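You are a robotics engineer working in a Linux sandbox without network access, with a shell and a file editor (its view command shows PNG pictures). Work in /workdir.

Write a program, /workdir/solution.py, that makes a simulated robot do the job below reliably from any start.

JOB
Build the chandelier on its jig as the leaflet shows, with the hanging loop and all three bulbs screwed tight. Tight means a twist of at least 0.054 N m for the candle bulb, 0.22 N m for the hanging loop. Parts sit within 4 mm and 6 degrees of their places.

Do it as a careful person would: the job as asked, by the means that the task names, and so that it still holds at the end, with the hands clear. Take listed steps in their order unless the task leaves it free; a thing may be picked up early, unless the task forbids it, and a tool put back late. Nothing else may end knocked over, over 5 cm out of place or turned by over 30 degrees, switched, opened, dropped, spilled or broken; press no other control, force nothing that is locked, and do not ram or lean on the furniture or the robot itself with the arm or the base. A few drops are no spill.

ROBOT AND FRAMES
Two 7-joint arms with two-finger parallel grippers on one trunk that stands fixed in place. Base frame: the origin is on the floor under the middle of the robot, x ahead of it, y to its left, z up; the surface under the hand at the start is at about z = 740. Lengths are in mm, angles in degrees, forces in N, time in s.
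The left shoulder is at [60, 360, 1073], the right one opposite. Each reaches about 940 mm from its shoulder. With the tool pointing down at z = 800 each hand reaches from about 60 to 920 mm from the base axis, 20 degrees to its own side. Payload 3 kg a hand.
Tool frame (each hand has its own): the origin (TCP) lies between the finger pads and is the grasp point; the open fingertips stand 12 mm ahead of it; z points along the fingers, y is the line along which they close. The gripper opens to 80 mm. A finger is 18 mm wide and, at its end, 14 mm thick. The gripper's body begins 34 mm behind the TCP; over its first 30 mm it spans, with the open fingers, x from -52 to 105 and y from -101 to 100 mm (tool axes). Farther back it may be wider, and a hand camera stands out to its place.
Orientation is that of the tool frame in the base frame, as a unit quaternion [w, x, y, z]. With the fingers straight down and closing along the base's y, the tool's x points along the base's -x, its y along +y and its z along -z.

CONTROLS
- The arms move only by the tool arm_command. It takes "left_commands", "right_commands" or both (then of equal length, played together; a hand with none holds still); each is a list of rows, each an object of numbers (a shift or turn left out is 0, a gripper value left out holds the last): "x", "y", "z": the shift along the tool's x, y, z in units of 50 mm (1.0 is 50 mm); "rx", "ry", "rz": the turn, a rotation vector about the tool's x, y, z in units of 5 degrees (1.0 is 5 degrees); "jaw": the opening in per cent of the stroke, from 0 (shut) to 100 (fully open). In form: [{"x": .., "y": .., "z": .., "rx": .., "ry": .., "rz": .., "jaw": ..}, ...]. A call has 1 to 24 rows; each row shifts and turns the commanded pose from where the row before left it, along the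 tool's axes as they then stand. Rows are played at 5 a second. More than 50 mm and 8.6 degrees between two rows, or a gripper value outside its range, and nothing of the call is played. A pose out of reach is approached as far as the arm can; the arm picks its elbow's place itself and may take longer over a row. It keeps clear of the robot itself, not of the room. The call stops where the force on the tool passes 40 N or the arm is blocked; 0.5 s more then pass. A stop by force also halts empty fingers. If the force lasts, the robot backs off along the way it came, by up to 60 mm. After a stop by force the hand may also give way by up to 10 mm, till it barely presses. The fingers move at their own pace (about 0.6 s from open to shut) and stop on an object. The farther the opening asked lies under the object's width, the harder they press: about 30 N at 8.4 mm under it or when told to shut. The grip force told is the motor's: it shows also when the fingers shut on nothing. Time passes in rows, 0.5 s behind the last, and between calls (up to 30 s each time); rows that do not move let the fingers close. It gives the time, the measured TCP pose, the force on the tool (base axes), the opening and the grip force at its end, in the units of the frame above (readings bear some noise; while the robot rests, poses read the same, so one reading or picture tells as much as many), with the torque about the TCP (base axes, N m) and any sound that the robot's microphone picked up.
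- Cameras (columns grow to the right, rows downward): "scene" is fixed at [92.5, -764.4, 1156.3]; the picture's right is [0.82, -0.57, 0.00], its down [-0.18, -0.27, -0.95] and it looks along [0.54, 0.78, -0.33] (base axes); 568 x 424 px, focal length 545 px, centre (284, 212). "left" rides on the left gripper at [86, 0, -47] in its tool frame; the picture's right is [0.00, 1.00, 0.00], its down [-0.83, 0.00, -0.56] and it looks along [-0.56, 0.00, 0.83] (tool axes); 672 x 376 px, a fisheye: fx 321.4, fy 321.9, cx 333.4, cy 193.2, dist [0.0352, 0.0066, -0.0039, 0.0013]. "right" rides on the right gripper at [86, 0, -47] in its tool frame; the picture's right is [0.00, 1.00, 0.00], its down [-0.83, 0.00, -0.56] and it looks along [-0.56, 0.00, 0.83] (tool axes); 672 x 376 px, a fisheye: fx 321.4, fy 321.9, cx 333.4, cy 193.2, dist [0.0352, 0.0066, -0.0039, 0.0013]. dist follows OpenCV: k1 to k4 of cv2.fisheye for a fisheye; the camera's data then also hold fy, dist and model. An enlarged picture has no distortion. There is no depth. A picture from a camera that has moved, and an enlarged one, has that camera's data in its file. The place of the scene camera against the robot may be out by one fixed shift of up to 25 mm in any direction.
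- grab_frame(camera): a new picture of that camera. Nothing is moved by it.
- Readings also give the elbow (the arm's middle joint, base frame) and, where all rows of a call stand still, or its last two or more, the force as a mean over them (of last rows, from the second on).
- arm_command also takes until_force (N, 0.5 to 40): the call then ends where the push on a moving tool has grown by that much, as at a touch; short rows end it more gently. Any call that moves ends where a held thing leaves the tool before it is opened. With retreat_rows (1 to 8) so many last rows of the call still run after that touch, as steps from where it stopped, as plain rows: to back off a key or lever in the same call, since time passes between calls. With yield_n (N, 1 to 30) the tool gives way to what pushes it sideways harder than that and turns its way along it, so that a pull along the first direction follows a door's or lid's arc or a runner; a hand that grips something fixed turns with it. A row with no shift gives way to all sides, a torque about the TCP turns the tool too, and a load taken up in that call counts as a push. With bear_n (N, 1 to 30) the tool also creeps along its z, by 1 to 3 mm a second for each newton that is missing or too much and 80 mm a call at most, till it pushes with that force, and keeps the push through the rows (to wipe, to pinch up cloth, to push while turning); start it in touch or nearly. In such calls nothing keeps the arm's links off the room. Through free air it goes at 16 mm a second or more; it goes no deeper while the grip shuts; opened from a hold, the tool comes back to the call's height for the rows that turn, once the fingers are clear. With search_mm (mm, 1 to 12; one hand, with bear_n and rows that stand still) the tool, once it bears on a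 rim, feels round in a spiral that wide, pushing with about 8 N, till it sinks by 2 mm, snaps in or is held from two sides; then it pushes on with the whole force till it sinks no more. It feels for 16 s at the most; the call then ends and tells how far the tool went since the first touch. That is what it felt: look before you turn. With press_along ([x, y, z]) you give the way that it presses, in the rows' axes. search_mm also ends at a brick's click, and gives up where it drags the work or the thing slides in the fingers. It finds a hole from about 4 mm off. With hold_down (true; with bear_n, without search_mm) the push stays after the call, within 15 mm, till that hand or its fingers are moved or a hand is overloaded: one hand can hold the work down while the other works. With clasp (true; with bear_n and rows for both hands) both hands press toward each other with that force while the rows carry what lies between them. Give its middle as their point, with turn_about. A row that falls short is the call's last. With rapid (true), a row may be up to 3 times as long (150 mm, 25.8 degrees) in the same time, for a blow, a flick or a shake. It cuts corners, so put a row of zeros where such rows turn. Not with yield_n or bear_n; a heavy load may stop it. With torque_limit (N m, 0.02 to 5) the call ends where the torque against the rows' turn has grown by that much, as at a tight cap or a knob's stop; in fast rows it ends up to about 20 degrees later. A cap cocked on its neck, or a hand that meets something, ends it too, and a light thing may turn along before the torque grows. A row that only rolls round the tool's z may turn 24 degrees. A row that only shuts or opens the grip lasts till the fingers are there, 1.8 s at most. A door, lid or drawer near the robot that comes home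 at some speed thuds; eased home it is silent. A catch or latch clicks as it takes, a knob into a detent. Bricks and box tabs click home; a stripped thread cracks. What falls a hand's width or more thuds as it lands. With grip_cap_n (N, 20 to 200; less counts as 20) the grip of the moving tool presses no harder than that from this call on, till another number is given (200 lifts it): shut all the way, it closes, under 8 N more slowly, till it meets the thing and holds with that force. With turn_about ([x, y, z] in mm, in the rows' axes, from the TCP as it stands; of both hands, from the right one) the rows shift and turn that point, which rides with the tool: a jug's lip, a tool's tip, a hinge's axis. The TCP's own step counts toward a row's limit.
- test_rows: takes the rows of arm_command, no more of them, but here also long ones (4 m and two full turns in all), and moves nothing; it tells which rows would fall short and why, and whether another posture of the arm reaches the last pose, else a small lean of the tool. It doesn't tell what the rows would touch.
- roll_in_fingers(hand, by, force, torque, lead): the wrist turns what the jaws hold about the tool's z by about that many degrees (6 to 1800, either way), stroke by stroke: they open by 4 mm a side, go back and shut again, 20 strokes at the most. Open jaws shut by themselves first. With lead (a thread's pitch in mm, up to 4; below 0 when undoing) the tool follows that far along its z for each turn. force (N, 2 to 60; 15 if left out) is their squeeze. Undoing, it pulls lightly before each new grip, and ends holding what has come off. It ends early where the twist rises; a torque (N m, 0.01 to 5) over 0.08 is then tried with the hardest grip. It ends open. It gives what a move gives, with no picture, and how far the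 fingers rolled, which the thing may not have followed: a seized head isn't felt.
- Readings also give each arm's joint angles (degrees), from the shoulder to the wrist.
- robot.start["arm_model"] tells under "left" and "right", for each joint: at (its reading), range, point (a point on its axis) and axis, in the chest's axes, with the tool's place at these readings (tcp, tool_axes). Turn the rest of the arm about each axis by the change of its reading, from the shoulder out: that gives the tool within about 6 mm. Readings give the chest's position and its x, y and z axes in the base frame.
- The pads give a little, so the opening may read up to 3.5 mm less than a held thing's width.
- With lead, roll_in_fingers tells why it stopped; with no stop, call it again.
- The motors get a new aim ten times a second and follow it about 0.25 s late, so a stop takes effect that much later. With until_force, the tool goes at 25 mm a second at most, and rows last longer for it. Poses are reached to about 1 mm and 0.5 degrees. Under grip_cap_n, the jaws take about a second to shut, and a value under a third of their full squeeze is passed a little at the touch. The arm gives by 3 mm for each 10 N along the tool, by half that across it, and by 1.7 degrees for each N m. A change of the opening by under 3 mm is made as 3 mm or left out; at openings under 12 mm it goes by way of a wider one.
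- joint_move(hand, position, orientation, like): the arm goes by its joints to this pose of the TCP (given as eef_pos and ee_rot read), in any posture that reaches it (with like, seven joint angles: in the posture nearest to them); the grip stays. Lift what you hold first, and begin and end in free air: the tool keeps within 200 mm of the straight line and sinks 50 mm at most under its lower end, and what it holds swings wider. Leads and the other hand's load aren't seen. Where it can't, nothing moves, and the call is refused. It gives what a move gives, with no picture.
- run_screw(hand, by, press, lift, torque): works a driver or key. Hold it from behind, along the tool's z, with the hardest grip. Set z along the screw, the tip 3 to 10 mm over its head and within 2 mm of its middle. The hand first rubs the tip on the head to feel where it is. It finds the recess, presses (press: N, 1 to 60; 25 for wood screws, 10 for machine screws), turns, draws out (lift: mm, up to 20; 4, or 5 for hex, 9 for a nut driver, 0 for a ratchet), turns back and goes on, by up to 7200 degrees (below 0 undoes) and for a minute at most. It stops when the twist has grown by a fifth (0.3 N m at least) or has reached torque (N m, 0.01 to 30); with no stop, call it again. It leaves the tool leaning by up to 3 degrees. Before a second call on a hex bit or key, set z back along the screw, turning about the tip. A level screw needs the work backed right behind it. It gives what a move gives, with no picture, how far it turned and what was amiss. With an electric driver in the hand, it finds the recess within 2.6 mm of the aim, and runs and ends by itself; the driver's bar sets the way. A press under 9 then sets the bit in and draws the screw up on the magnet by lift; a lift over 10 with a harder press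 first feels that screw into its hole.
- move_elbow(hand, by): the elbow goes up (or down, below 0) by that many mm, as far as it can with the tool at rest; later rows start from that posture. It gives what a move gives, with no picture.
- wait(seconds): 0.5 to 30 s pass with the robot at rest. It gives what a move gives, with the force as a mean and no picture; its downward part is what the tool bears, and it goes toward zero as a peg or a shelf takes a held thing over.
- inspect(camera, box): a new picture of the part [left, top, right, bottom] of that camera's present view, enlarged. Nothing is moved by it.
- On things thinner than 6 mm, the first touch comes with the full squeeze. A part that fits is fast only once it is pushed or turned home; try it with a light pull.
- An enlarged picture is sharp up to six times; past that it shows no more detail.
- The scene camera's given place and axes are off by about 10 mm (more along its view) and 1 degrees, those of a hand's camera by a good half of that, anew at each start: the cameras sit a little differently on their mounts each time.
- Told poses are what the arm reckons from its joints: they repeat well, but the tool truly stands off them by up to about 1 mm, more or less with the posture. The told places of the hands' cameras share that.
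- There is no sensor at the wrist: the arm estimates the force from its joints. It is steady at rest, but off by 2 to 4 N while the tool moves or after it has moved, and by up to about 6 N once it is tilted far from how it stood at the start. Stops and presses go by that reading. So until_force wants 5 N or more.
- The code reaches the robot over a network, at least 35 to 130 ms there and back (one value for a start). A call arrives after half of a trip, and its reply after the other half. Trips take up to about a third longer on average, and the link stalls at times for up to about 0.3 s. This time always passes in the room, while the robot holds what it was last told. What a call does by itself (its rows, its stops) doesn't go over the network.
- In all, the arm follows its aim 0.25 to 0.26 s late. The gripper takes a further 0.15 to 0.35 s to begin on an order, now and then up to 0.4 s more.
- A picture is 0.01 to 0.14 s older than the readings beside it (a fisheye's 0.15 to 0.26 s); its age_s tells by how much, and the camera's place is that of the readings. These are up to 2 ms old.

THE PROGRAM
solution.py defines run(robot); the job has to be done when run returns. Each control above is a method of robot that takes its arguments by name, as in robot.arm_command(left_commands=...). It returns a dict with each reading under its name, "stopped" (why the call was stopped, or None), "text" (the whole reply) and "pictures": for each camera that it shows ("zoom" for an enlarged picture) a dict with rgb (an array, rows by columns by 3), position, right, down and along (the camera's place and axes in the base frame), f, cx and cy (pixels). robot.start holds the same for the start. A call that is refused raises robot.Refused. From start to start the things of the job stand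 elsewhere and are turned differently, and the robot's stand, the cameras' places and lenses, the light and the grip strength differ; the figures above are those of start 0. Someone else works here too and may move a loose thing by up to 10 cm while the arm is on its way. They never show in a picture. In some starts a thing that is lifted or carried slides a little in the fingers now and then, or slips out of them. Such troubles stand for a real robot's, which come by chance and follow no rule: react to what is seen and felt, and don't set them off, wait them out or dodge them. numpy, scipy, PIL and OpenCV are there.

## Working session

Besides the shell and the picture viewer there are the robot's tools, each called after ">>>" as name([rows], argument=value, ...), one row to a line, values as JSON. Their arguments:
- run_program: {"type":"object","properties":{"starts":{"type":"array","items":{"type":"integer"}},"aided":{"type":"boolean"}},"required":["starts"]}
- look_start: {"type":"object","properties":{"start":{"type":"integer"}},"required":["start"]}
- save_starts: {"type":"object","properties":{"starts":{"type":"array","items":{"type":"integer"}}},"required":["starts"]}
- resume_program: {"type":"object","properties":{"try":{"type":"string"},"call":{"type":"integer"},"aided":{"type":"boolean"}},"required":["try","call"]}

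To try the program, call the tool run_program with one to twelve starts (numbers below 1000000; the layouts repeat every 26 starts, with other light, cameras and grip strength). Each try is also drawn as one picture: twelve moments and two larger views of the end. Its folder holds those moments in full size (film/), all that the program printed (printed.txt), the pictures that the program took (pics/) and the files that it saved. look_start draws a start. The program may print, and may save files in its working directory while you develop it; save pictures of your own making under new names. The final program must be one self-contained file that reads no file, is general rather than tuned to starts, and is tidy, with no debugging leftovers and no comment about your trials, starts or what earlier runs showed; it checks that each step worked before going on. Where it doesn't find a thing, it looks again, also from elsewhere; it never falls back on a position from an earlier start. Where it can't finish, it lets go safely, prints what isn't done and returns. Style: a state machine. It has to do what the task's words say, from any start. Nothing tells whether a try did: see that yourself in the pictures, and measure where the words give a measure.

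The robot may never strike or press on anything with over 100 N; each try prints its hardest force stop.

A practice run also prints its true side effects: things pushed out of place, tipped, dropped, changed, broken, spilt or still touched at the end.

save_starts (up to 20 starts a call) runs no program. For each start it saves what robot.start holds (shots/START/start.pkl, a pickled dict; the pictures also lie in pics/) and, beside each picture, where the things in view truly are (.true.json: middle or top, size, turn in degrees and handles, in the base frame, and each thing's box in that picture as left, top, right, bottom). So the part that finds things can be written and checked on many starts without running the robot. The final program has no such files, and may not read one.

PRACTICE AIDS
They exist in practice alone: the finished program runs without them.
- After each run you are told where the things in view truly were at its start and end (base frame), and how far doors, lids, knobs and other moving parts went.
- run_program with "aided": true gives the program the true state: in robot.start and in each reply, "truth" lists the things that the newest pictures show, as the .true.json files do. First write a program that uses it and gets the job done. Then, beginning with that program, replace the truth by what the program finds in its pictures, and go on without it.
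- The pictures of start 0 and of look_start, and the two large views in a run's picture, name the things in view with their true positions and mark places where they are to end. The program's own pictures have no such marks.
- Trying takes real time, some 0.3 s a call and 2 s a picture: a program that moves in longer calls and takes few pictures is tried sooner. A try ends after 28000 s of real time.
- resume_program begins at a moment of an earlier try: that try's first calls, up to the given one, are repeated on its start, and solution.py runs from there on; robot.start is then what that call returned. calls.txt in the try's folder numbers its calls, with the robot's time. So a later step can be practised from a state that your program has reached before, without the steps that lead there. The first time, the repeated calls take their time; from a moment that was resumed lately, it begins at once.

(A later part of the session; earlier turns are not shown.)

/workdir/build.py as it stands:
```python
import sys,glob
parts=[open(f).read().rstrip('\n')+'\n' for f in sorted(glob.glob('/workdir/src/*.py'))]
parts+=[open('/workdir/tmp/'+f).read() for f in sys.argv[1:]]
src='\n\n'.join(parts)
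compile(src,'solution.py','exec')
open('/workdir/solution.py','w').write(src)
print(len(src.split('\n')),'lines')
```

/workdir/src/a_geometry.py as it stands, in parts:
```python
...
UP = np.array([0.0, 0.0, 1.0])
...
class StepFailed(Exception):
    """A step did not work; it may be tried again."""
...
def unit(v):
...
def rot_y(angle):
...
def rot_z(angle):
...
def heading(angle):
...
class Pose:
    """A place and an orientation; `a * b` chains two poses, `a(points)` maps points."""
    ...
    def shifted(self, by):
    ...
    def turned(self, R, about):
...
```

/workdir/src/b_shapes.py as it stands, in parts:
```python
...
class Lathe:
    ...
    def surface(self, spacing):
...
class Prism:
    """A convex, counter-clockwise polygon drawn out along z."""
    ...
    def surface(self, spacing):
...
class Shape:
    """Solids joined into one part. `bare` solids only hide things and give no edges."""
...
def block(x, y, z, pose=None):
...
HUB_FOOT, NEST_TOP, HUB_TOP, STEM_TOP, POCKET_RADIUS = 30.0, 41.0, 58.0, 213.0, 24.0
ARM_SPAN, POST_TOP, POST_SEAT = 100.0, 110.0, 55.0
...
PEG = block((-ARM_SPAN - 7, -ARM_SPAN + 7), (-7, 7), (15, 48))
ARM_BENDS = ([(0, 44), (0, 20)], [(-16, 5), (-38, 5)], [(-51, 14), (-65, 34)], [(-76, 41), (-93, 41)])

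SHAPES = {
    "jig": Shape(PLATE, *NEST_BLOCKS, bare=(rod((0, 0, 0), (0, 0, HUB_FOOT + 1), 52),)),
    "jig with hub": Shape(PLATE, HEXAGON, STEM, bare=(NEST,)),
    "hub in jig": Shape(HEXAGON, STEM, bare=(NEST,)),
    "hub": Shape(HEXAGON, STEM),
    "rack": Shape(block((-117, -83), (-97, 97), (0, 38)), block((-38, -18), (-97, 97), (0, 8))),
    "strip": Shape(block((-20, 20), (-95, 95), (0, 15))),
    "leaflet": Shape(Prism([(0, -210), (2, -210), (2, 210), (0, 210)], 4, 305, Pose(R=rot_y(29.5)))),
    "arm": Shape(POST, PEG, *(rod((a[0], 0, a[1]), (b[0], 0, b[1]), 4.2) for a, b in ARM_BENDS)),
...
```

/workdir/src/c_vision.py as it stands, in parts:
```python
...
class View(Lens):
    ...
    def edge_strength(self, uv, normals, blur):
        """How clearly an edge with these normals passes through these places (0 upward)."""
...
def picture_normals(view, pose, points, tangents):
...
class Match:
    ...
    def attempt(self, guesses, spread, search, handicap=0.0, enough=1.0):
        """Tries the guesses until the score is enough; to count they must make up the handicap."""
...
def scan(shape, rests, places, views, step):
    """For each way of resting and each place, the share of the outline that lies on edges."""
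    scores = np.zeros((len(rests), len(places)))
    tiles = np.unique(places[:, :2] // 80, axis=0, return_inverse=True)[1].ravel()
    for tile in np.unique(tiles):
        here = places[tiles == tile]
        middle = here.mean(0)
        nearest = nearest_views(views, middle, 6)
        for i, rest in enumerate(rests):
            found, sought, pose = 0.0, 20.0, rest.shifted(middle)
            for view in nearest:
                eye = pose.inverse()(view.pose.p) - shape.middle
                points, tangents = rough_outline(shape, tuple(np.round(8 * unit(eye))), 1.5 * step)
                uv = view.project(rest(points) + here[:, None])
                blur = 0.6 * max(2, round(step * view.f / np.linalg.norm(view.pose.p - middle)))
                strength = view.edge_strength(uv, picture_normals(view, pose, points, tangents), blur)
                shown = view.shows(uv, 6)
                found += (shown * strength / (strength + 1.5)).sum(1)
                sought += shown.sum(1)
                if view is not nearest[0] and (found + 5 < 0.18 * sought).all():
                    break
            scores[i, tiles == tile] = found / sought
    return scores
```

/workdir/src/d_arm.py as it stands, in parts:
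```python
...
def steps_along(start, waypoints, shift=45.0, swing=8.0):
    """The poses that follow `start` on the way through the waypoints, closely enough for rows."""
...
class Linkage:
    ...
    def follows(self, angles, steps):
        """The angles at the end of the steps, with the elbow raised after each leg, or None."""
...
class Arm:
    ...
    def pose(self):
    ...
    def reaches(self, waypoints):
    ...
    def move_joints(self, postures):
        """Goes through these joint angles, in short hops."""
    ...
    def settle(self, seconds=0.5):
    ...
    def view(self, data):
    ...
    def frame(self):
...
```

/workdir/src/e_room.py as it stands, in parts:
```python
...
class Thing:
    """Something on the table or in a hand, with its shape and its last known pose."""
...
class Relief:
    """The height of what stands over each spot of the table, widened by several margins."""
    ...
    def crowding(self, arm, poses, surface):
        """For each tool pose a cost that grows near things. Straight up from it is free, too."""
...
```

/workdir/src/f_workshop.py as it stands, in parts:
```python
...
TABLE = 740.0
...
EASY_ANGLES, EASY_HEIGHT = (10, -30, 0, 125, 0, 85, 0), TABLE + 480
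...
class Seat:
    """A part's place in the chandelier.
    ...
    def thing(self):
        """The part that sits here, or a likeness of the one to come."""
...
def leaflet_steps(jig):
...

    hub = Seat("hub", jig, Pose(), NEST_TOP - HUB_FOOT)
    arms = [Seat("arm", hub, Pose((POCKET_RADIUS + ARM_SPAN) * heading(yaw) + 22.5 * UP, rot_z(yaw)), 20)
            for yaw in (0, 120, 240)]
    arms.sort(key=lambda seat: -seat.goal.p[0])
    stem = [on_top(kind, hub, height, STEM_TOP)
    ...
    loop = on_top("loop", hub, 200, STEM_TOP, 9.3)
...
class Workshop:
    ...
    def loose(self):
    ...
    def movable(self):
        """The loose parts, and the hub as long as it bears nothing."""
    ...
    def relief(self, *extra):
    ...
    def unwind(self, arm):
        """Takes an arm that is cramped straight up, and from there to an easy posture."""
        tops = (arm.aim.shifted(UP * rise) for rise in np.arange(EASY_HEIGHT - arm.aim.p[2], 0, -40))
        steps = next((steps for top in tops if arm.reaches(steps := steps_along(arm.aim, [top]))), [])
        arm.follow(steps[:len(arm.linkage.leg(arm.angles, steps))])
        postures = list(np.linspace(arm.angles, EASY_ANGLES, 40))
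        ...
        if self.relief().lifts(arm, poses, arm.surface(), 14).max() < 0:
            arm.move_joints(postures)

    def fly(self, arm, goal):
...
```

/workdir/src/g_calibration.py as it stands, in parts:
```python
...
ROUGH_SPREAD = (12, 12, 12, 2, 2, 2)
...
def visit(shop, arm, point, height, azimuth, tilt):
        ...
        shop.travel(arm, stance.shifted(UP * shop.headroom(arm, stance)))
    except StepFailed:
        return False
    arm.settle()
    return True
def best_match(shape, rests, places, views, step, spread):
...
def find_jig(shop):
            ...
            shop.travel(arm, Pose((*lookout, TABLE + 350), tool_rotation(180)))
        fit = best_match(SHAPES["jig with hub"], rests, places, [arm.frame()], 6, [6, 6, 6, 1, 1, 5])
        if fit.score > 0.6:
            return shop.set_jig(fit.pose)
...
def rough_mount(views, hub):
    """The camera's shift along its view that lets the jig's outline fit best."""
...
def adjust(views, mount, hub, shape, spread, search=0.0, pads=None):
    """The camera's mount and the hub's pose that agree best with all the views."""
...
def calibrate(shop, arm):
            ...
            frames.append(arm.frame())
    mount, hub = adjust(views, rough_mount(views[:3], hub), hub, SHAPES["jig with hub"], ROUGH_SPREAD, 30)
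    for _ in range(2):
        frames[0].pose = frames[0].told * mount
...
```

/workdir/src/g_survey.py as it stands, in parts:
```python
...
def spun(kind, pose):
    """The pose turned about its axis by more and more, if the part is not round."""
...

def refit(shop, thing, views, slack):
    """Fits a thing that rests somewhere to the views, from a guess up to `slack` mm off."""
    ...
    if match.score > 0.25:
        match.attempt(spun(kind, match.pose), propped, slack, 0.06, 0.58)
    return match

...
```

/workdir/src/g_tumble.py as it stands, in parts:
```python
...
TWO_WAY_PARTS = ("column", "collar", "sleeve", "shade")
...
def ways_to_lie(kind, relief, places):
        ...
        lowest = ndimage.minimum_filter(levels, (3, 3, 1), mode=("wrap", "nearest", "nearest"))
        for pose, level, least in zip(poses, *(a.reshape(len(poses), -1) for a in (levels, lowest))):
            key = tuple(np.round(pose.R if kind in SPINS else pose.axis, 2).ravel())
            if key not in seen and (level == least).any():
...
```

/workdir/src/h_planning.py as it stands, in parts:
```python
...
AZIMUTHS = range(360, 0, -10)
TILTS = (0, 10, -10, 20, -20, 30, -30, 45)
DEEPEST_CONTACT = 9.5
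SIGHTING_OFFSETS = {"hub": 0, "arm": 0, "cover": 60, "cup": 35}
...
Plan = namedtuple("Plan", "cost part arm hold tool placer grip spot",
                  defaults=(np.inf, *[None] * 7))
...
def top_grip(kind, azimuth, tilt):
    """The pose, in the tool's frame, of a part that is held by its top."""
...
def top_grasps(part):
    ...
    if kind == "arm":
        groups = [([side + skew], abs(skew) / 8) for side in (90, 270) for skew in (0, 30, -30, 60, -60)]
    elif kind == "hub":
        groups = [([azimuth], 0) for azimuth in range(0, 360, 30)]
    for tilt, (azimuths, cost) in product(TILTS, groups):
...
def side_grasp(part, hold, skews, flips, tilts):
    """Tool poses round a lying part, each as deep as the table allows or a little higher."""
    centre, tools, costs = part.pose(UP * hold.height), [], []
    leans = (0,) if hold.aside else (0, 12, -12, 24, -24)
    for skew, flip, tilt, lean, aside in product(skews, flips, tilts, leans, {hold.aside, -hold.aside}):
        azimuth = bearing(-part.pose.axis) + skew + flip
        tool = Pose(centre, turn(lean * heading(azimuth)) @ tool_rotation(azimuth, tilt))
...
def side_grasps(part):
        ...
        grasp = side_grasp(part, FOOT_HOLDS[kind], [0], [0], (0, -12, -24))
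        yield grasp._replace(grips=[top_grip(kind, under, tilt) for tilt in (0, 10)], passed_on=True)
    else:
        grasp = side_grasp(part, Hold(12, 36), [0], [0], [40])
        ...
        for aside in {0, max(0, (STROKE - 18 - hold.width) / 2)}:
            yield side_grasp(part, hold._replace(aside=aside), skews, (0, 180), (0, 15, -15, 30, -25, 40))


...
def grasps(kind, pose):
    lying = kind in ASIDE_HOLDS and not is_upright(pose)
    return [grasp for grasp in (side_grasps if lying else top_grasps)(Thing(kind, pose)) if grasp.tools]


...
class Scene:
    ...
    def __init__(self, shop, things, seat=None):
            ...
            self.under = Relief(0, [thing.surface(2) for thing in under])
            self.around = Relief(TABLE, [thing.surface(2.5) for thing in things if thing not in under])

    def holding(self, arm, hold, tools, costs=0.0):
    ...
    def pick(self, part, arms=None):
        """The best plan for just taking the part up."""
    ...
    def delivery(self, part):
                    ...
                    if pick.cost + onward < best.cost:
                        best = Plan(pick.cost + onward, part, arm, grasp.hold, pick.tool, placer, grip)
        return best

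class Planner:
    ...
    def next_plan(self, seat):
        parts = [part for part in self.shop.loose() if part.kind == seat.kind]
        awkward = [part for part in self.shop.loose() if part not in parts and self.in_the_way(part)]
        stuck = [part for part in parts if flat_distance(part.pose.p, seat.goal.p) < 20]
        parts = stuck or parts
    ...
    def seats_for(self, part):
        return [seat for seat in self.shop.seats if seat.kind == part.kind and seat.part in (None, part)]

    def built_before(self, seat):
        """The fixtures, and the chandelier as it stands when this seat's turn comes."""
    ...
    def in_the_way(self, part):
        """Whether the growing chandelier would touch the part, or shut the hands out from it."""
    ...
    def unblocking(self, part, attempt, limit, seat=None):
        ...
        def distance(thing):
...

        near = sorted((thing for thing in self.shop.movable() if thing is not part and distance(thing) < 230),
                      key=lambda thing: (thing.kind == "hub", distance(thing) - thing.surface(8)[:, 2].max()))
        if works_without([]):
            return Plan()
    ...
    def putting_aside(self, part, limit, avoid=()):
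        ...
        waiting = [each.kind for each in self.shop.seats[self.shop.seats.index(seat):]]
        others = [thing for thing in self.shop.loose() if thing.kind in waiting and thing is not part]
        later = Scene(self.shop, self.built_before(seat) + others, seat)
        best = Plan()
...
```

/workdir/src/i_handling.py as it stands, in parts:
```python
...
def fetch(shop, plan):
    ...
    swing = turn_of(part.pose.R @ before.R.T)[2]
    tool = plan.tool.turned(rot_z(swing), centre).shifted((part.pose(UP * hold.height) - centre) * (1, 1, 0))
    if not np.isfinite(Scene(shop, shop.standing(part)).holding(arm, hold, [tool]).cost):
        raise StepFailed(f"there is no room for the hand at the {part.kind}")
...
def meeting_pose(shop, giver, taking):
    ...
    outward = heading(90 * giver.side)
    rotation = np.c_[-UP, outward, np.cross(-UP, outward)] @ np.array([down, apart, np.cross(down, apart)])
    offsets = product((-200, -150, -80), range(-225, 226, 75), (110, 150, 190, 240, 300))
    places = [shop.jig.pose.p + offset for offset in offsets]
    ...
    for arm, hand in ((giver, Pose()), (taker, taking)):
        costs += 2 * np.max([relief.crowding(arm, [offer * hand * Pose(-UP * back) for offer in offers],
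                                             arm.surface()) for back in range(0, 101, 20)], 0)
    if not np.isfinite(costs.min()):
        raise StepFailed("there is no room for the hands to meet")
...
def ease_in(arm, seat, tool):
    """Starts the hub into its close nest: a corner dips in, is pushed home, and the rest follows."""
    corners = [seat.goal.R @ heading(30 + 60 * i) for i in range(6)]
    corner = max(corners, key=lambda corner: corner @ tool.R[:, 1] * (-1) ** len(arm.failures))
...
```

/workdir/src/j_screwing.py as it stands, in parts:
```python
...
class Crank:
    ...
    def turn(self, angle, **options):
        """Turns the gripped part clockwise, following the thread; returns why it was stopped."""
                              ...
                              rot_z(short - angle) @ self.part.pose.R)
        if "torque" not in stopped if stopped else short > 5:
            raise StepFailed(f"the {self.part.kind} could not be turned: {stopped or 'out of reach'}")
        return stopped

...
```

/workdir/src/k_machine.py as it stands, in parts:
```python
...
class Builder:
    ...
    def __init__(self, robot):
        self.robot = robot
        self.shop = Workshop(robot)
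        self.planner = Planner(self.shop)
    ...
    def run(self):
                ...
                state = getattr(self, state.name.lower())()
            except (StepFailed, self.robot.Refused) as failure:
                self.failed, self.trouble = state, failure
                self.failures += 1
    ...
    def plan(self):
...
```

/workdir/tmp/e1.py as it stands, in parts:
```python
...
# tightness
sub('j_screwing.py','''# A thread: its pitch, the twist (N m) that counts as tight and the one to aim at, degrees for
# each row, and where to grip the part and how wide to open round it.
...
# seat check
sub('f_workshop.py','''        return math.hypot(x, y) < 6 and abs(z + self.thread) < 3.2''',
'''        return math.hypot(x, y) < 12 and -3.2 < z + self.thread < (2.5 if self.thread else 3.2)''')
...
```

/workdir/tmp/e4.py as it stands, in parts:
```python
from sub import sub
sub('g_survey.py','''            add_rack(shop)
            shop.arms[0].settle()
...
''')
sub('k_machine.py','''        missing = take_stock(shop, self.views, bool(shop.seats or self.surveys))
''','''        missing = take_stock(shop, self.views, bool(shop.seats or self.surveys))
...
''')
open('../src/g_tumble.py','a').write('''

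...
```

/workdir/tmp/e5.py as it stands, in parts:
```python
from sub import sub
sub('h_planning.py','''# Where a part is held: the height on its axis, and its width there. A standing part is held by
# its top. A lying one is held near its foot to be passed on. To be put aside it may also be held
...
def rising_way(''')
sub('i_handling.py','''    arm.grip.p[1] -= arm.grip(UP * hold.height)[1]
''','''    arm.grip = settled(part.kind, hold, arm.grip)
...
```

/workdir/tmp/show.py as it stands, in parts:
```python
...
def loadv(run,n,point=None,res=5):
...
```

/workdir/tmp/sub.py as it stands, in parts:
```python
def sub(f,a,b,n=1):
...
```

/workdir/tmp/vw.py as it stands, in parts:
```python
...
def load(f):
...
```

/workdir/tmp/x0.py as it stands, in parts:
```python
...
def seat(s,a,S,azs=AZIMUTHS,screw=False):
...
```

View /workdir/tmp/a.png

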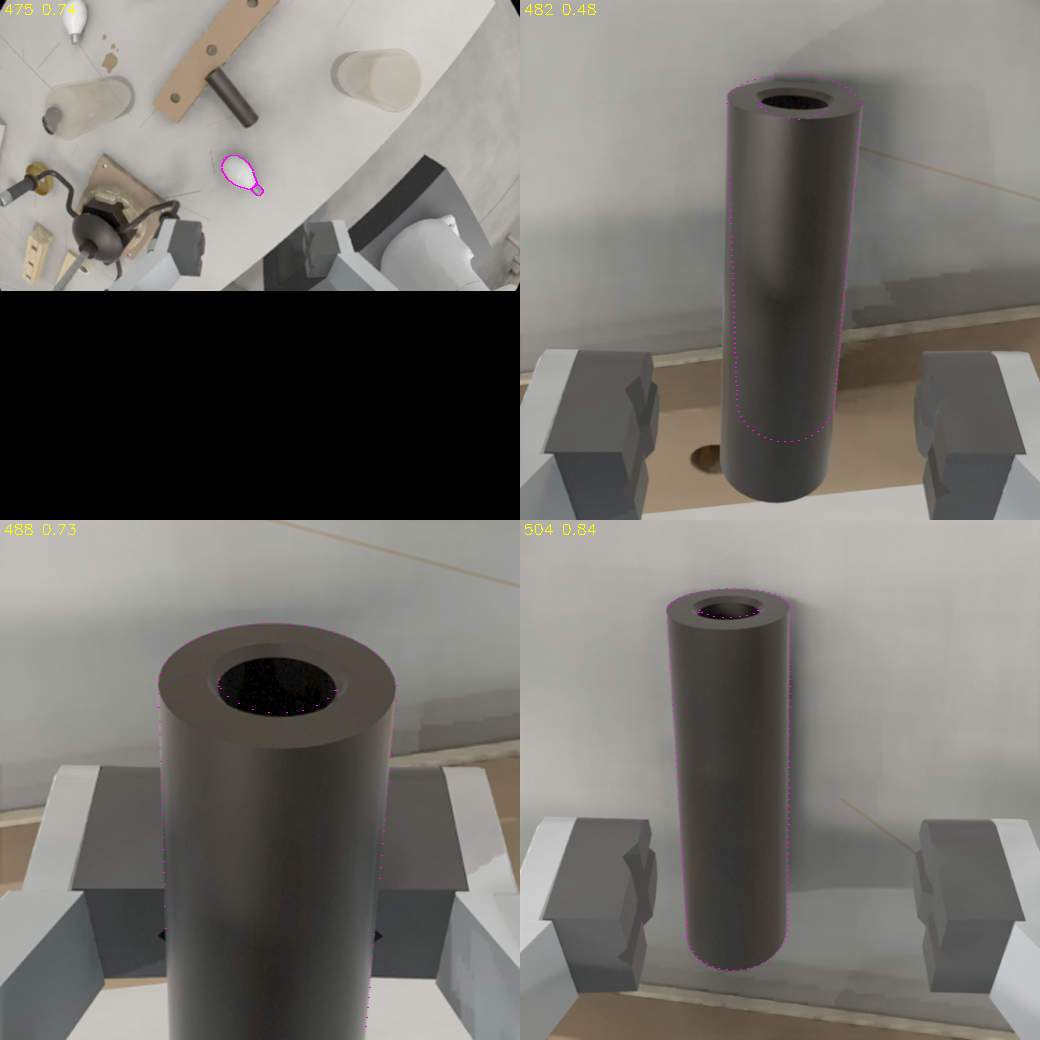

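```bash
cd /workdir/tmp; cp -r ../src src_bak_0530; cat > ed1.py <<'EOF'
from sub import sub
sub('g_survey.py','''def refit(shop''','''def propped_up(shape, pose):
    """The pose of a lying part with either end raised, as when it rests on something."""
    level, length = unit(np.cross(UP, pose.axis)), 2 * shape.middle[2]
    return [pose.turned(turn(tilt * level), pose(UP * end))
            for tilt, end in ((-12, 0), (12, length))]


def refit(shop''')
sub('g_survey.py','''        match.attempt(spun(kind, match.pose), propped, slack, 0.06, 0.58)
''','''        guesses = spun(kind, match.pose) or propped_up(thing.shape, match.pose)
        match.attempt(guesses, propped, slack, 0.06, 0.62 if kind in TWO_WAY_PARTS else 0.58)
''')
sub('g_calibration.py','''    except StepFailed:
        return False
    arm.settle()''','''    except (StepFailed, arm.robot.Refused):
        return False
    arm.settle()''')
sub('f_workshop.py','''        tops = (arm.aim.shifted(UP * rise) for rise in np.arange(EASY_HEIGHT - arm.aim.p[2], 0, -40))
        steps = next((steps for top in tops if arm.reaches(steps := steps_along(arm.aim, [top]))), [])
''','''        rises = np.arange(EASY_HEIGHT - arm.aim.p[2], 0, -40)
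        ways = (steps_along(arm.aim, [arm.aim.shifted(UP * rise)]) for rise in rises)
        steps = next(filter(arm.reaches, ways), [])
''')
sub('f_workshop.py','''            arm.move_joints(postures)
''','''            with suppress(arm.robot.Refused):
                arm.move_joints(postures)
''')
sub('k_machine.py','''            except (StepFailed, self.robot.Refused) as failure:
                self.failed''','''            except self.mishaps as failure:
                self.failed''')
sub('k_machine.py','''            except (StepFailed, self.robot.Refused) as failure:
                print''','''            except self.mishaps as failure:
                print''')
sub('k_machine.py','''        self.robot = robot
        self.shop''','''        self.mishaps = (StepFailed, robot.Refused, ValueError, LookupError)
        self.shop''')
# long lines
sub('b_shapes.py','''ARM_BENDS = ([(0, 44), (0, 20)], [(-16, 5), (-38, 5)], [(-51, 14), (-65, 34)], [(-76, 41), (-93, 41)])''',
'''ARM_BENDS = ([(0, 44), (0, 20)], [(-16, 5), (-38, 5)], [(-51, 14), (-65, 34)],
             [(-76, 41), (-93, 41)])''')
sub('b_shapes.py','''    "leaflet": Shape(Prism([(0, -210), (2, -210), (2, 210), (0, 210)], 4, 305, Pose(R=rot_y(29.5)))),''',
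'''    "leaflet": Shape(block((0, 2), (-210, 210), (4, 305), Pose(R=rot_y(29.5)))),''')
sub('c_vision.py','''                strength = view.edge_strength(uv, picture_normals(view, pose, points, tangents), blur)
''','''                normals = picture_normals(view, pose, points, tangents)
                strength = view.edge_strength(uv, normals, blur)
''')
sub('f_workshop.py','''    arms = [Seat("arm", hub, Pose((POCKET_RADIUS + ARM_SPAN) * heading(yaw) + 22.5 * UP, rot_z(yaw)), 20)
            for yaw in (0, 120, 240)]
''','''    outward = Pose((POCKET_RADIUS + ARM_SPAN, 0, 22.5))
    arms = [Seat("arm", hub, Pose(R=rot_z(yaw)) * outward, 20) for yaw in (0, 120, 240)]
''')
sub('g_calibration.py','''        fit = best_match(SHAPES["jig with hub"], rests, places, [arm.frame()], 6, [6, 6, 6, 1, 1, 5])
''','''        views = [arm.frame()]
        fit = best_match(SHAPES["jig with hub"], rests, places, views, 6, [6, 6, 6, 1, 1, 5])
''')
sub('g_calibration.py','''    mount, hub = adjust(views, rough_mount(views[:3], hub), hub, SHAPES["jig with hub"], ROUGH_SPREAD, 30)
''','''    mount = rough_mount(views[:3], hub)
    mount, hub = adjust(views, mount, hub, SHAPES["jig with hub"], ROUGH_SPREAD, 30)
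''')
sub('g_tumble.py','''        for pose, level, least in zip(poses, *(a.reshape(len(poses), -1) for a in (levels, lowest))):
''','''        for pose, level, least in zip(poses, np.concatenate(levels), np.concatenate(lowest)):
''')
sub('h_planning.py','''        groups = [([side + skew], abs(skew) / 8) for side in (90, 270) for skew in (0, 30, -30, 60, -60)]
''','''        groups = [([side + skew], abs(skew) / 8)
                  for side, skew in product((90, 270), (0, 30, -30, 60, -60))]
''')
sub('h_planning.py','''    leans = (0,) if hold.aside else (0, 12, -12, 24, -24)
    for skew, flip, tilt, lean, aside in product(skews, flips, tilts, leans, {hold.aside, -hold.aside}):
''','''    leans, asides = (0,) if hold.aside else (0, 12, -12, 24, -24), {hold.aside, -hold.aside}
    for skew, flip, tilt, lean, aside in product(skews, flips, tilts, leans, asides):
''')
sub('h_planning.py','''        yield grasp._replace(grips=[top_grip(kind, under, tilt) for tilt in (0, 10)], passed_on=True)
''','''        grips = [top_grip(kind, under, tilt) for tilt in (0, 10)]
        yield grasp._replace(grips=grips, passed_on=True)
''')
sub('h_planning.py','''            yield side_grasp(part, hold._replace(aside=aside), skews, (0, 180), (0, 15, -15, 30, -25, 40))
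''','''            yield side_grasp(part, hold._replace(aside=aside), skews, (0, 180), SIDE_TILTS)
''')
sub('h_planning.py','''TILTS = (0, 10, -10, 20, -20, 30, -30, 45)
''','''TILTS, SIDE_TILTS = (0, 10, -10, 20, -20, 30, -30, 45), (0, 15, -15, 30, -25, 40)
''')
sub('h_planning.py','''    return [grasp for grasp in (side_grasps if lying else top_grasps)(Thing(kind, pose)) if grasp.tools]
''','''    found = (side_grasps if lying else top_grasps)(Thing(kind, pose))
    return [grasp for grasp in found if grasp.tools]
''')
sub('h_planning.py','''            self.around = Relief(TABLE, [thing.surface(2.5) for thing in things if thing not in under])
''','''            self.around = Relief(TABLE, [each.surface(2.5) for each in things if each not in under])
''')
sub('h_planning.py','''                        best = Plan(pick.cost + onward, part, arm, grasp.hold, pick.tool, placer, grip)
''','''                        cost = pick.cost + onward
                        best = Plan(cost, part, arm, grasp.hold, pick.tool, placer, grip)
''')
sub('h_planning.py','''        parts = [part for part in self.shop.loose() if part.kind == seat.kind]
        awkward = [part for part in self.shop.loose() if part not in parts and self.in_the_way(part)]
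''','''        loose = self.shop.loose()
        parts = [part for part in loose if part.kind == seat.kind]
        awkward = [part for part in loose if part not in parts and self.in_the_way(part)]
''')
sub('h_planning.py','''        return [seat for seat in self.shop.seats if seat.kind == part.kind and seat.part in (None, part)]
''','''        return [seat for seat in self.shop.seats
                if seat.kind == part.kind and seat.part in (None, part)]
''')
sub('h_planning.py','''        near = sorted((thing for thing in self.shop.movable() if thing is not part and distance(thing) < 230),
                      key=lambda thing: (thing.kind == "hub", distance(thing) - thing.surface(8)[:, 2].max()))
''','''        def harmlessness(thing):
            return thing.kind == "hub", distance(thing) - thing.surface(8)[:, 2].max()

        near = [each for each in self.shop.movable() if each is not part and distance(each) < 230]
        near.sort(key=harmlessness)
''')
sub('h_planning.py','''        others = [thing for thing in self.shop.loose() if thing.kind in waiting and thing is not part]
''','''        others = [each for each in self.shop.loose() if each.kind in waiting and each is not part]
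''')
sub('i_handling.py','''    tool = plan.tool.turned(rot_z(swing), centre).shifted((part.pose(UP * hold.height) - centre) * (1, 1, 0))
''','''    shift = (part.pose(UP * hold.height) - centre) * (1, 1, 0)
    tool = plan.tool.turned(rot_z(swing), centre).shifted(shift)
''')
sub('i_handling.py','''    rotation = np.c_[-UP, outward, np.cross(-UP, outward)] @ np.array([down, apart, np.cross(down, apart)])
''','''    in_tool = np.array([down, apart, np.cross(down, apart)])
    rotation = np.c_[-UP, outward, np.cross(-UP, outward)] @ in_tool
''')
sub('i_handling.py','''        costs += 2 * np.max([relief.crowding(arm, [offer * hand * Pose(-UP * back) for offer in offers],
                                             arm.surface()) for back in range(0, 101, 20)], 0)
''','''        retreat = [[offer * hand * Pose(-UP * back) for offer in offers]
                   for back in range(0, 101, 20)]
        costs += 2 * np.max([relief.crowding(arm, tools, arm.surface()) for tools in retreat], 0)
''')
sub('i_handling.py','''    """Starts the hub into its close nest: a corner dips in, is pushed home, and the rest follows."""
''','''    """Starts the hub into its close nest: a corner dips in and goes home, the rest follows."""
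''')
sub('j_screwing.py','''        if "torque" not in stopped if stopped else short > 5:
            raise StepFailed(f"the {self.part.kind} could not be turned: {stopped or 'out of reach'}")
''','''        trouble = stopped or ("out of reach" if short > 5 else None)
        if trouble and "torque" not in trouble:
            raise StepFailed(f"the {self.part.kind} could not be turned: {trouble}")
''')
EOF
python3 ed1.py; cd ..; python3 build.py; cd tmp; python3 lint.py x | grep -v "unused local" | cut -c1-150; cat lib.py | head -30
cat > t20.py <<'EOF'
from show import *
class S: 
    def around(s,t): return []
F=pickle.load(open('/workdir/runs/043_start37/fits.pkl','rb'))
f=[f for f in F if f[0]=='column' and 482 in f[1]][0]
t=Thing('column',Pose(*f[2]))
for ns in ([482],[475,469,463,457]):
    m=refit(S(),t,[loadv('043_start37',n) for n in ns],8); print(m.score,m.pose.p,m.pose.axis)
EOF
python3 t20.py
```

```text
2761 lines
unused finish
unused give_up
unused put_aside
unused recover
unused screw
import glob,pickle,time
exec(''.join(open(f).read() for f in sorted(glob.glob('/workdir/src/[a-y]_*.py'))))
np.set_printoptions(suppress=True,precision=2,linewidth=180)
from vw import load,mont
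def mkview(z,cal=None):
    m=small_pose(np.zeros(6) if cal is None else cal[z['hand']])
    return View(z,m,Pose(*z['tool']),z['width'],np.zeros(3))
def overlay(v,items,size=None,gamma=0.7):
    im=(255*(v.rgb/255.)**gamma).astype(np.uint8)
    s=(size or im.shape[1])/im.shape[1]
    im=cv2.resize(im,None,fx=s,fy=s,interpolation=cv2.INTER_AREA if s<1 else cv2.INTER_CUBIC)
    for it in items:
        shape,pose=it[:2]
        pts,n=visible_outline(shape,pose,v,it[2] if len(it)>2 else (),1.5)
        for u in (v.project(pose(pts))+0.5)*s-0.5: cv2.circle(im,(int(round(u[0])),int(round(u[1]))),0,(255,0,255),-1); cv2.circle(im,(int(round(u[0]))+1,int(round(u[1]))),0,(255,0,255),-1)
    return im
def label(im,t): 
    im=np.ascontiguousarray(im); cv2.putText(im,t,(3,14),0,0.5,(255,255,0),1); return im
0.7256781935897288 [ 443.49 -345.06  748.86] [ 0.94 -0.24  0.26]
0.7704615134190047 [ 442.68 -345.64  749.47] [ 0.94 -0.24  0.23]
```

```bash
cd /workdir/tmp; (timeout 250 python3 fk2.py 21 11 7 2>&1 | tail -4 | cut -c1-200) & (timeout 250 python3 fk2.py 1 10 16 2>&1 | tail -4| cut -c1-200); wait; cd ..; python3 build.py dev.py full.py
```

```text
  File "/workdir/tmp/fake.py", line 92, in g
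    R=self.robot; R.state=name+':'+(self.seat.kind if self.seat else '')
      ^^^^^^^^^^
AttributeError: 'Builder' object has no attribute 'robot'
  File "/workdir/tmp/fake.py", line 92, in g
    R=self.robot; R.state=name+':'+(self.seat.kind if self.seat else '')
      ^^^^^^^^^^
AttributeError: 'Builder' object has no attribute 'robot'
2860 lines
```

```bash
cd /workdir/tmp; sed -i 's/R=self.robot; R.state/R=self.shop.arms[0].robot; R.state/' fake.py; (timeout 250 python3 fk2.py 21 11 7 2>&1 | tail -4 | cut -c1-200) & (timeout 250 python3 fk2.py 1 10 16 2>&1 | tail -4| cut -c1-200); wait; cd ..; python3 build.py dev.py full.py
```

```text
     calr7 ov5 call7 ov5 (cupR10:15) (sleeveR0:13) (shadeR0:14)
The chandelier is built.
7 jig [ 510. -100.] 33s t 1264 {'test': 103, 'short': 0, 'cmd': 612, 'joint': 141, 'wait': 24} elbow -33 fetch:column/l/285 q6 -12 fetch:bulb/r/728 q3 38 fetch:cup/l/424 link -11 fetch:loop/r/340 hop 
     calr7 ov5 call7 ov5 (cupR20:15) (columnR10:12) (loopR12:24)
     calr7 ov5 call7 ov5 (cupL0:18) (hubL0:15) (shadeL45:26) (bulbL30:39) (loopL19:79) (shadeR0:12)
The chandelier is built.
16 jig [660. -50.] 50s t 1475 {'test': 115, 'short': 0, 'cmd': 707, 'joint': 149, 'wait': 24} elbow -115 fetch:cup/l/579 q6 -8 fetch:hub/r/243 q3 45 fetch:cup/l/518 link -5 insert:sleeve/r/623 hop 5 f
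     calr7 ov5 call7 ov5 (shadeR10:14) (hubR0:11) (cupR10:20) (bulbR0:20) (sleeveL0:18) (shadeR45:23) (loopR0:20) (bulbR19:35)
2860 lines
```

>>> run_program(starts=[99,89,85,79,88,94], aided=true)

```text
start 99: the program ran to its end; ended at 1873 s after 1281 calls; force stops 1, the hardest at 46 N; side effects: none; picture: runs/044_start99/film.png
truly, at the start (base frame, mm): chandelier arm middle [517.0, 60.0, 803.0], turned -180.0 degrees; brass cup middle [335.0, 286.0, 747.0], turned 180.0 degrees; candle sleeve middle [345.0, -19.0, 765.0], turned 98.0 degrees; glass shade middle [566.0, -436.0, 795.0], turned 14.0 degrees; chandelier arm middle [517.0, 130.0, 803.0], turned -180.0 degrees; brass cup middle [537.0, -24.0, 747.0], turned 173.0 degrees; candle sleeve middle [288.0, -68.0, 765.0], turned 146.0 degrees; glass shade middle [290.0, -318.0, 795.0], turned 117.0 degrees; chandelier arm middle [517.0, 200.0, 803.0], turned -180.0 degrees; brass cup middle [266.0, 110.0, 747.0], turned 140.0 degrees; candle sleeve middle [469.0, -12.0, 765.0], turned 179.0 degrees; glass shade middle [393.0, -372.0, 795.0], turned -70.0 degrees; hub cover middle [320.0, -190.0, 755.0], turned -43.0 degrees; stem column middle [754.0, -217.0, 777.0], turned 146.0 degrees; brass collar middle [393.0, -462.0, 752.0], turned 144.0 degrees; candle bulb middle [599.0, -301.0, 757.0], turned -14.0 degrees
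truly, at the end (base frame, mm): chandelier arm middle [537.0, -152.0, 819.0], turned -1.0 degrees; brass cup middle [396.0, -257.0, 824.0], turned 16.0 degrees; candle sleeve middle [397.0, -256.0, 847.0], turned -92.0 degrees; glass shade middle [566.0, -436.0, 795.0], turned 14.0 degrees; chandelier arm middle [423.0, -82.0, 818.0], turned 119.0 degrees; brass cup middle [401.0, -41.0, 824.0], turned -168.0 degrees; candle sleeve middle [401.0, -41.0, 847.0], turned -146.0 degrees; glass shade middle [290.0, -318.0, 795.0], turned 117.0 degrees; chandelier arm middle [420.0, -216.0, 818.0], turned -121.0 degrees; brass cup middle [584.0, -153.0, 825.0], turned -120.0 degrees; candle sleeve middle [584.0, -153.0, 847.0], turned -60.0 degrees; glass shade middle [393.0, -372.0, 795.0], turned -70.0 degrees; hub cover middle [460.0, -149.0, 827.0], turned -68.0 degrees; stem column middle [460.0, -150.0, 879.0], turned -46.0 degrees; brass collar middle [459.0, -150.0, 929.0], turned -168.0 degrees; candle bulb middle [599.0, -301.0, 757.0], turned -14.0 degrees
R 315 FETCH arm the right arm did not get through: stopped in row 3 (right h
R 768 FETCH cup the left arm did not get through: stopped in row 3 (left han
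R 783 FETCH cup the cup is not where it should be
R 876 FETCH cup the cup is not where it should be
R 1004 FETCH cup the cup is not where it should be
R 1214 FETCH bulb the bulb has slipped out
R 1224 HAND_OVER bulb no way for the left arm
R 1226 HAND_OVER bulb the hands would touch each other
R 1231 PUT_BACK bulb the right arm did not get through: out of reach
R 1234 PUT_BACK bulb the right arm did not get through: out of reach
R 1238 PUT_BACK bulb the right arm did not get through: out of reach
R 1241 PUT_BACK bulb the right arm did not get through: out of reach
R 1246 PUT_BACK bulb the right arm did not get through: out of reach
R 1252 PUT_BACK bulb the right arm did not get through: out of reach
R 1255 PUT_BACK bulb the right arm did not get through: out of reach
R 1259 PUT_BACK bulb the right arm did not get through: out of reach
While stopping: the right arm did not get through: out of reach.
While stopping: the right arm did not get through: out of reach.
Stopped: the right arm did not get through: out of reach. Not done: bulb, bulb, bulb, shade, shade, shade.

start 89: the program ran to its end; ended at 2053 s after 1379 calls; force stops 0; side effects: none; picture: runs/044_start89/film.png
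truly, at the start (base frame, mm): chandelier arm middle [567.0, 110.0, 803.0], turned -180.0 degrees; brass cup middle [664.0, -37.0, 747.0], turned 20.0 degrees; candle sleeve middle [510.0, 28.0, 765.0], turned 47.0 degrees; glass shade middle [741.0, -522.0, 795.0], turned -136.0 degrees; chandelier arm middle [567.0, 180.0, 803.0], turned -180.0 degrees; brass cup middle [376.0, 108.0, 747.0], turned 34.0 degrees; candle sleeve middle [494.0, -217.0, 765.0], turned -19.0 degrees; glass shade middle [388.0, -469.0, 795.0], turned -43.0 degrees; chandelier arm middle [567.0, 250.0, 803.0], turned -180.0 degrees; brass cup middle [401.0, 332.0, 747.0], turned 89.0 degrees; candle sleeve middle [710.0, 42.0, 765.0], turned -109.0 degrees; glass shade middle [599.0, -257.0, 795.0], turned -36.0 degrees; hub cover middle [363.0, -130.0, 755.0], turned -138.0 degrees; stem column middle [412.0, -336.0, 777.0], turned 166.0 degrees; brass collar middle [748.0, -381.0, 752.0], turned 111.0 degrees; candle bulb middle [625.0, -504.0, 756.0], turned -97.0 degrees
truly, at the end (base frame, mm): chandelier arm middle [471.0, -166.0, 819.0], turned -121.0 degrees; brass cup middle [447.0, -206.0, 825.0], turned 42.0 degrees; candle sleeve middle [447.0, -206.0, 847.0], turned 26.0 degrees; glass shade middle [633.0, -98.0, 876.0], turned -66.0 degrees; chandelier arm middle [472.0, -32.0, 818.0], turned 119.0 degrees; brass cup middle [634.0, -98.0, 824.0], turned -3.0 degrees; candle sleeve middle [450.0, 10.0, 846.0], turned 14.0 degrees; glass shade middle [449.0, -205.0, 877.0], turned -2.0 degrees; chandelier arm middle [587.0, -98.0, 818.0], turned 1.0 degrees; brass cup middle [450.0, 9.0, 824.0], turned 0.0 degrees; candle sleeve middle [634.0, -98.0, 846.0], turned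 72.0 degrees; glass shade middle [450.0, 10.0, 876.0], turned 154.0 degrees; hub cover middle [510.0, -100.0, 827.0], turned 160.0 degrees; stem column middle [511.0, -99.0, 879.0], turned -93.0 degrees; brass collar middle [510.0, -99.0, 929.0], turned 72.0 degrees; candle bulb middle [635.0, -98.0, 892.0], turned 106.0 degrees
R 328 FETCH cover the cover is not where it should be
The chandelier is built.

start 85: the program ran to its end; ended at 1420 s after 899 calls; force stops 0; side effects: none; picture: runs/044_start85/film.png
truly, at the start (base frame, mm): chandelier arm middle [567.0, 110.0, 803.0], turned -180.0 degrees; brass cup middle [412.0, 122.0, 747.0], turned -28.0 degrees; candle sleeve middle [343.0, -155.0, 765.0], turned -18.0 degrees; glass shade middle [512.0, -238.0, 795.0], turned -44.0 degrees; chandelier arm middle [567.0, 180.0, 803.0], turned -180.0 degrees; brass cup middle [633.0, -86.0, 747.0], turned -163.0 degrees; candle sleeve middle [634.0, -14.0, 765.0], turned -162.0 degrees; glass shade middle [710.0, -370.0, 795.0], turned 96.0 degrees; chandelier arm middle [567.0, 250.0, 803.0], turned -180.0 degrees; brass cup middle [406.0, 270.0, 747.0], turned -19.0 degrees; candle sleeve middle [380.0, 47.0, 765.0], turned 23.0 degrees; glass shade middle [539.0, -563.0, 795.0], turned -38.0 degrees; hub cover middle [402.0, -288.0, 755.0], turned 31.0 degrees; stem column middle [401.0, -192.0, 777.0], turned 34.0 degrees; brass collar middle [662.0, -298.0, 752.0], turned -94.0 degrees; candle bulb middle [743.0, -473.0, 757.0], turned 21.0 degrees
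truly, at the end (base frame, mm): chandelier arm middle [470.0, -166.0, 819.0], turned -121.0 degrees; brass cup middle [412.0, 122.0, 747.0], turned -28.0 degrees; candle sleeve middle [343.0, -155.0, 765.0], turned -18.0 degrees; glass shade middle [512.0, -238.0, 795.0], turned -44.0 degrees; chandelier arm middle [474.0, -32.0, 819.0], turned 118.0 degrees; brass cup middle [369.0, -539.0, 747.0], turned -163.0 degrees; candle sleeve middle [634.0, -14.0, 765.0], turned -162.0 degrees; glass shade middle [710.0, -370.0, 795.0], turned 96.0 degrees; chandelier arm middle [587.0, -102.0, 819.0], turned -1.0 degrees; brass cup middle [406.0, 270.0, 747.0], turned -19.0 degrees; candle sleeve middle [380.0, 47.0, 765.0], turned 23.0 degrees; glass shade middle [539.0, -563.0, 795.0], turned -38.0 degrees; hub cover middle [510.0, -100.0, 827.0], turned 58.0 degrees; stem column middle [510.0, -100.0, 879.0], turned -99.0 degrees; brass collar middle [510.0, -100.0, 929.0], turned -149.0 degrees; candle bulb middle [743.0, -473.0, 757.0], turned 21.0 degrees
R 657 SCREW loop the fingers did not get the loop
R 676 SCREW loop the fingers did not get the loop
R 690 SCREW loop the fingers did not get the loop
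R 711 SCREW loop the fingers did not get the loop
R 732 SCREW loop the fingers did not get the loop
R 757 SCREW loop the fingers did not get the loop
R 779 SCREW loop the fingers did not get the loop
R 804 SCREW loop the fingers did not get the loop
R 826 SCREW loop the fingers did not get the loop
R 849 SCREW loop the fingers did not get the loop
R 871 SCREW loop the fingers did not get the loop
Stopped: the fingers did not get the loop. Not done: loop, cup, cup, cup, sleeve, sleeve, sleeve, bulb, bulb, bulb, shade, shade, shade.

start 79: the program ran to its end; ended at 2107 s after 1367 calls; force stops 0; side effects: none; picture: runs/044_start79/film.png
truly, at the start (base frame, mm): chandelier arm middle [567.0, 110.0, 803.0], turned -180.0 degrees; brass cup middle [369.0, 11.0, 747.0], turned 30.0 degrees; candle sleeve middle [332.0, 201.0, 765.0], turned 12.0 degrees; glass shade middle [688.0, -592.0, 795.0], turned -78.0 degrees; chandelier arm middle [567.0, 180.0, 803.0], turned -180.0 degrees; brass cup middle [610.0, 33.0, 747.0], turned -95.0 degrees; candle sleeve middle [402.0, 103.0, 765.0], turned 18.0 degrees; glass shade middle [655.0, -374.0, 795.0], turned 56.0 degrees; chandelier arm middle [567.0, 250.0, 803.0], turned -180.0 degrees; brass cup middle [425.0, 187.0, 747.0], turned -9.0 degrees; candle sleeve middle [604.0, 333.0, 765.0], turned 63.0 degrees; glass shade middle [418.0, -501.0, 795.0], turned 67.0 degrees; hub cover middle [645.0, -218.0, 755.0], turned 4.0 degrees; stem column middle [425.0, -256.0, 777.0], turned -31.0 degrees; brass collar middle [562.0, -235.0, 752.0], turned 166.0 degrees; candle bulb middle [483.0, 9.0, 757.0], turned 46.0 degrees
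truly, at the end (base frame, mm): chandelier arm middle [471.0, -167.0, 818.0], turned -120.0 degrees; brass cup middle [449.0, 8.0, 825.0], turned 139.0 degrees; candle sleeve middle [449.0, 9.0, 847.0], turned 6.0 degrees; glass shade middle [634.0, -97.0, 876.0], turned -9.0 degrees; chandelier arm middle [472.0, -33.0, 819.0], turned 119.0 degrees; brass cup middle [447.0, -207.0, 824.0], turned -35.0 degrees; candle sleeve middle [447.0, -207.0, 846.0], turned -31.0 degrees; glass shade middle [447.0, -208.0, 876.0], turned -34.0 degrees; chandelier arm middle [587.0, -98.0, 818.0], turned 1.0 degrees; brass cup middle [634.0, -97.0, 824.0], turned 43.0 degrees; candle sleeve middle [634.0, -97.0, 846.0], turned -153.0 degrees; glass shade middle [449.0, 9.0, 877.0], turned 146.0 degrees; hub cover middle [510.0, -100.0, 827.0], turned 134.0 degrees; stem column middle [510.0, -100.0, 879.0], turned 71.0 degrees; brass collar middle [510.0, -100.0, 929.0], turned 47.0 degrees; candle bulb middle [635.0, -98.0, 891.0], turned 87.0 degrees
R 341 FETCH cover the fingers met something on the way to the cover
The chandelier is built.

start 88: the program ran to its end; ended at 949 s after 666 calls; force stops 0; side effects: none; picture: runs/044_start88/film.png
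truly, at the start (base frame, mm): chandelier arm middle [767.0, 310.0, 803.0], turned -180.0 degrees; brass cup middle [555.0, 45.0, 747.0], turned -118.0 degrees; candle sleeve middle [508.0, 252.0, 765.0], turned 83.0 degrees; glass shade middle [811.0, -108.0, 795.0], turned -159.0 degrees; chandelier arm middle [767.0, 380.0, 803.0], turned -180.0 degrees; brass cup middle [599.0, 372.0, 747.0], turned -106.0 degrees; candle sleeve middle [542.0, 201.0, 765.0], turned 26.0 degrees; glass shade middle [899.0, 82.0, 795.0], turned 12.0 degrees; chandelier arm middle [767.0, 450.0, 803.0], turned -180.0 degrees; brass cup middle [649.0, 248.0, 747.0], turned 137.0 degrees; candle sleeve middle [737.0, 231.0, 765.0], turned -6.0 degrees; glass shade middle [650.0, -230.0, 795.0], turned -47.0 degrees; hub cover middle [570.0, -80.0, 755.0], turned 63.0 degrees; stem column middle [812.0, -4.0, 777.0], turned -134.0 degrees; brass collar middle [545.0, -209.0, 752.0], turned -126.0 degrees; candle bulb middle [906.0, 161.0, 757.0], turned 115.0 degrees
truly, at the end (base frame, mm): chandelier arm middle [788.0, 100.0, 818.0], turned 0.0 degrees; brass cup middle [555.0, 45.0, 747.0], turned -118.0 degrees; candle sleeve middle [508.0, 252.0, 765.0], turned 83.0 degrees; glass shade middle [811.0, -108.0, 795.0], turned -159.0 degrees; chandelier arm middle [671.0, 32.0, 818.0], turned -120.0 degrees; brass cup middle [599.0, 372.0, 747.0], turned -106.0 degrees; candle sleeve middle [542.0, 201.0, 765.0], turned 26.0 degrees; glass shade middle [584.0, 292.0, 795.0], turned -58.0 degrees; chandelier arm middle [671.0, 167.0, 818.0], turned 120.0 degrees; brass cup middle [534.0, 439.0, 747.0], turned 146.0 degrees; candle sleeve middle [737.0, 231.0, 765.0], turned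 -6.0 degrees; glass shade middle [650.0, -230.0, 795.0], turned -47.0 degrees; hub cover middle [710.0, 99.0, 827.0], turned 53.0 degrees; stem column middle [710.0, 100.0, 880.0], turned 105.0 degrees; brass collar middle [711.0, 100.0, 929.0], turned 124.0 degrees; candle bulb middle [658.0, 441.0, 757.0], turned 83.0 degrees
Stopped: no hand can bring a loop to its place. Not done: loop, cup, cup, cup, sleeve, sleeve, sleeve, bulb, bulb, bulb, shade, shade, shade.

start 94: the program ran to its end; ended at 2682 s after 1812 calls; force stops 0; side effects: none; picture: runs/044_start94/film.png
truly, at the start (base frame, mm): chandelier arm middle [717.0, 160.0, 803.0], turned -180.0 degrees; brass cup middle [521.0, -81.0, 747.0], turned 34.0 degrees; candle sleeve middle [575.0, 8.0, 765.0], turned -94.0 degrees; glass shade middle [897.0, -49.0, 795.0], turned -61.0 degrees; chandelier arm middle [717.0, 230.0, 803.0], turned -180.0 degrees; brass cup middle [796.0, -24.0, 747.0], turned -19.0 degrees; candle sleeve middle [487.0, -191.0, 765.0], turned 76.0 degrees; glass shade middle [797.0, -114.0, 795.0], turned -26.0 degrees; chandelier arm middle [717.0, 300.0, 803.0], turned -180.0 degrees; brass cup middle [579.0, 319.0, 747.0], turned 19.0 degrees; candle sleeve middle [609.0, 115.0, 765.0], turned 155.0 degrees; glass shade middle [622.0, -510.0, 795.0], turned 135.0 degrees; hub cover middle [521.0, -304.0, 755.0], turned 128.0 degrees; stem column middle [594.0, -394.0, 777.0], turned -15.0 degrees; brass collar middle [808.0, -544.0, 752.0], turned -73.0 degrees; candle bulb middle [861.0, -385.0, 757.0], turned 163.0 degrees
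truly, at the end (base frame, mm): chandelier arm middle [738.0, -50.0, 818.0], turned 0.0 degrees; brass cup middle [784.0, -49.0, 824.0], turned -134.0 degrees; candle sleeve middle [600.0, 58.0, 847.0], turned 138.0 degrees; glass shade middle [600.0, 58.0, 877.0], turned -71.0 degrees; chandelier arm middle [622.0, 17.0, 819.0], turned 119.0 degrees; brass cup middle [596.0, -156.0, 824.0], turned -19.0 degrees; candle sleeve middle [784.0, -50.0, 846.0], turned -134.0 degrees; glass shade middle [595.0, -157.0, 876.0], turned -35.0 degrees; chandelier arm middle [621.0, -116.0, 818.0], turned -121.0 degrees; brass cup middle [600.0, 58.0, 825.0], turned -20.0 degrees; candle sleeve middle [596.0, -156.0, 846.0], turned -94.0 degrees; glass shade middle [785.0, -49.0, 876.0], turned -6.0 degrees; hub cover middle [660.0, -50.0, 827.0], turned 117.0 degrees; stem column middle [660.0, -50.0, 879.0], turned -2.0 degrees; brass collar middle [660.0, -50.0, 929.0], turned -104.0 degrees; candle bulb middle [785.0, -50.0, 892.0], turned -124.0 degrees
R 298 FETCH hub the left arm did not get through: stopped in row 3 (left han
The chandelier is built.
```

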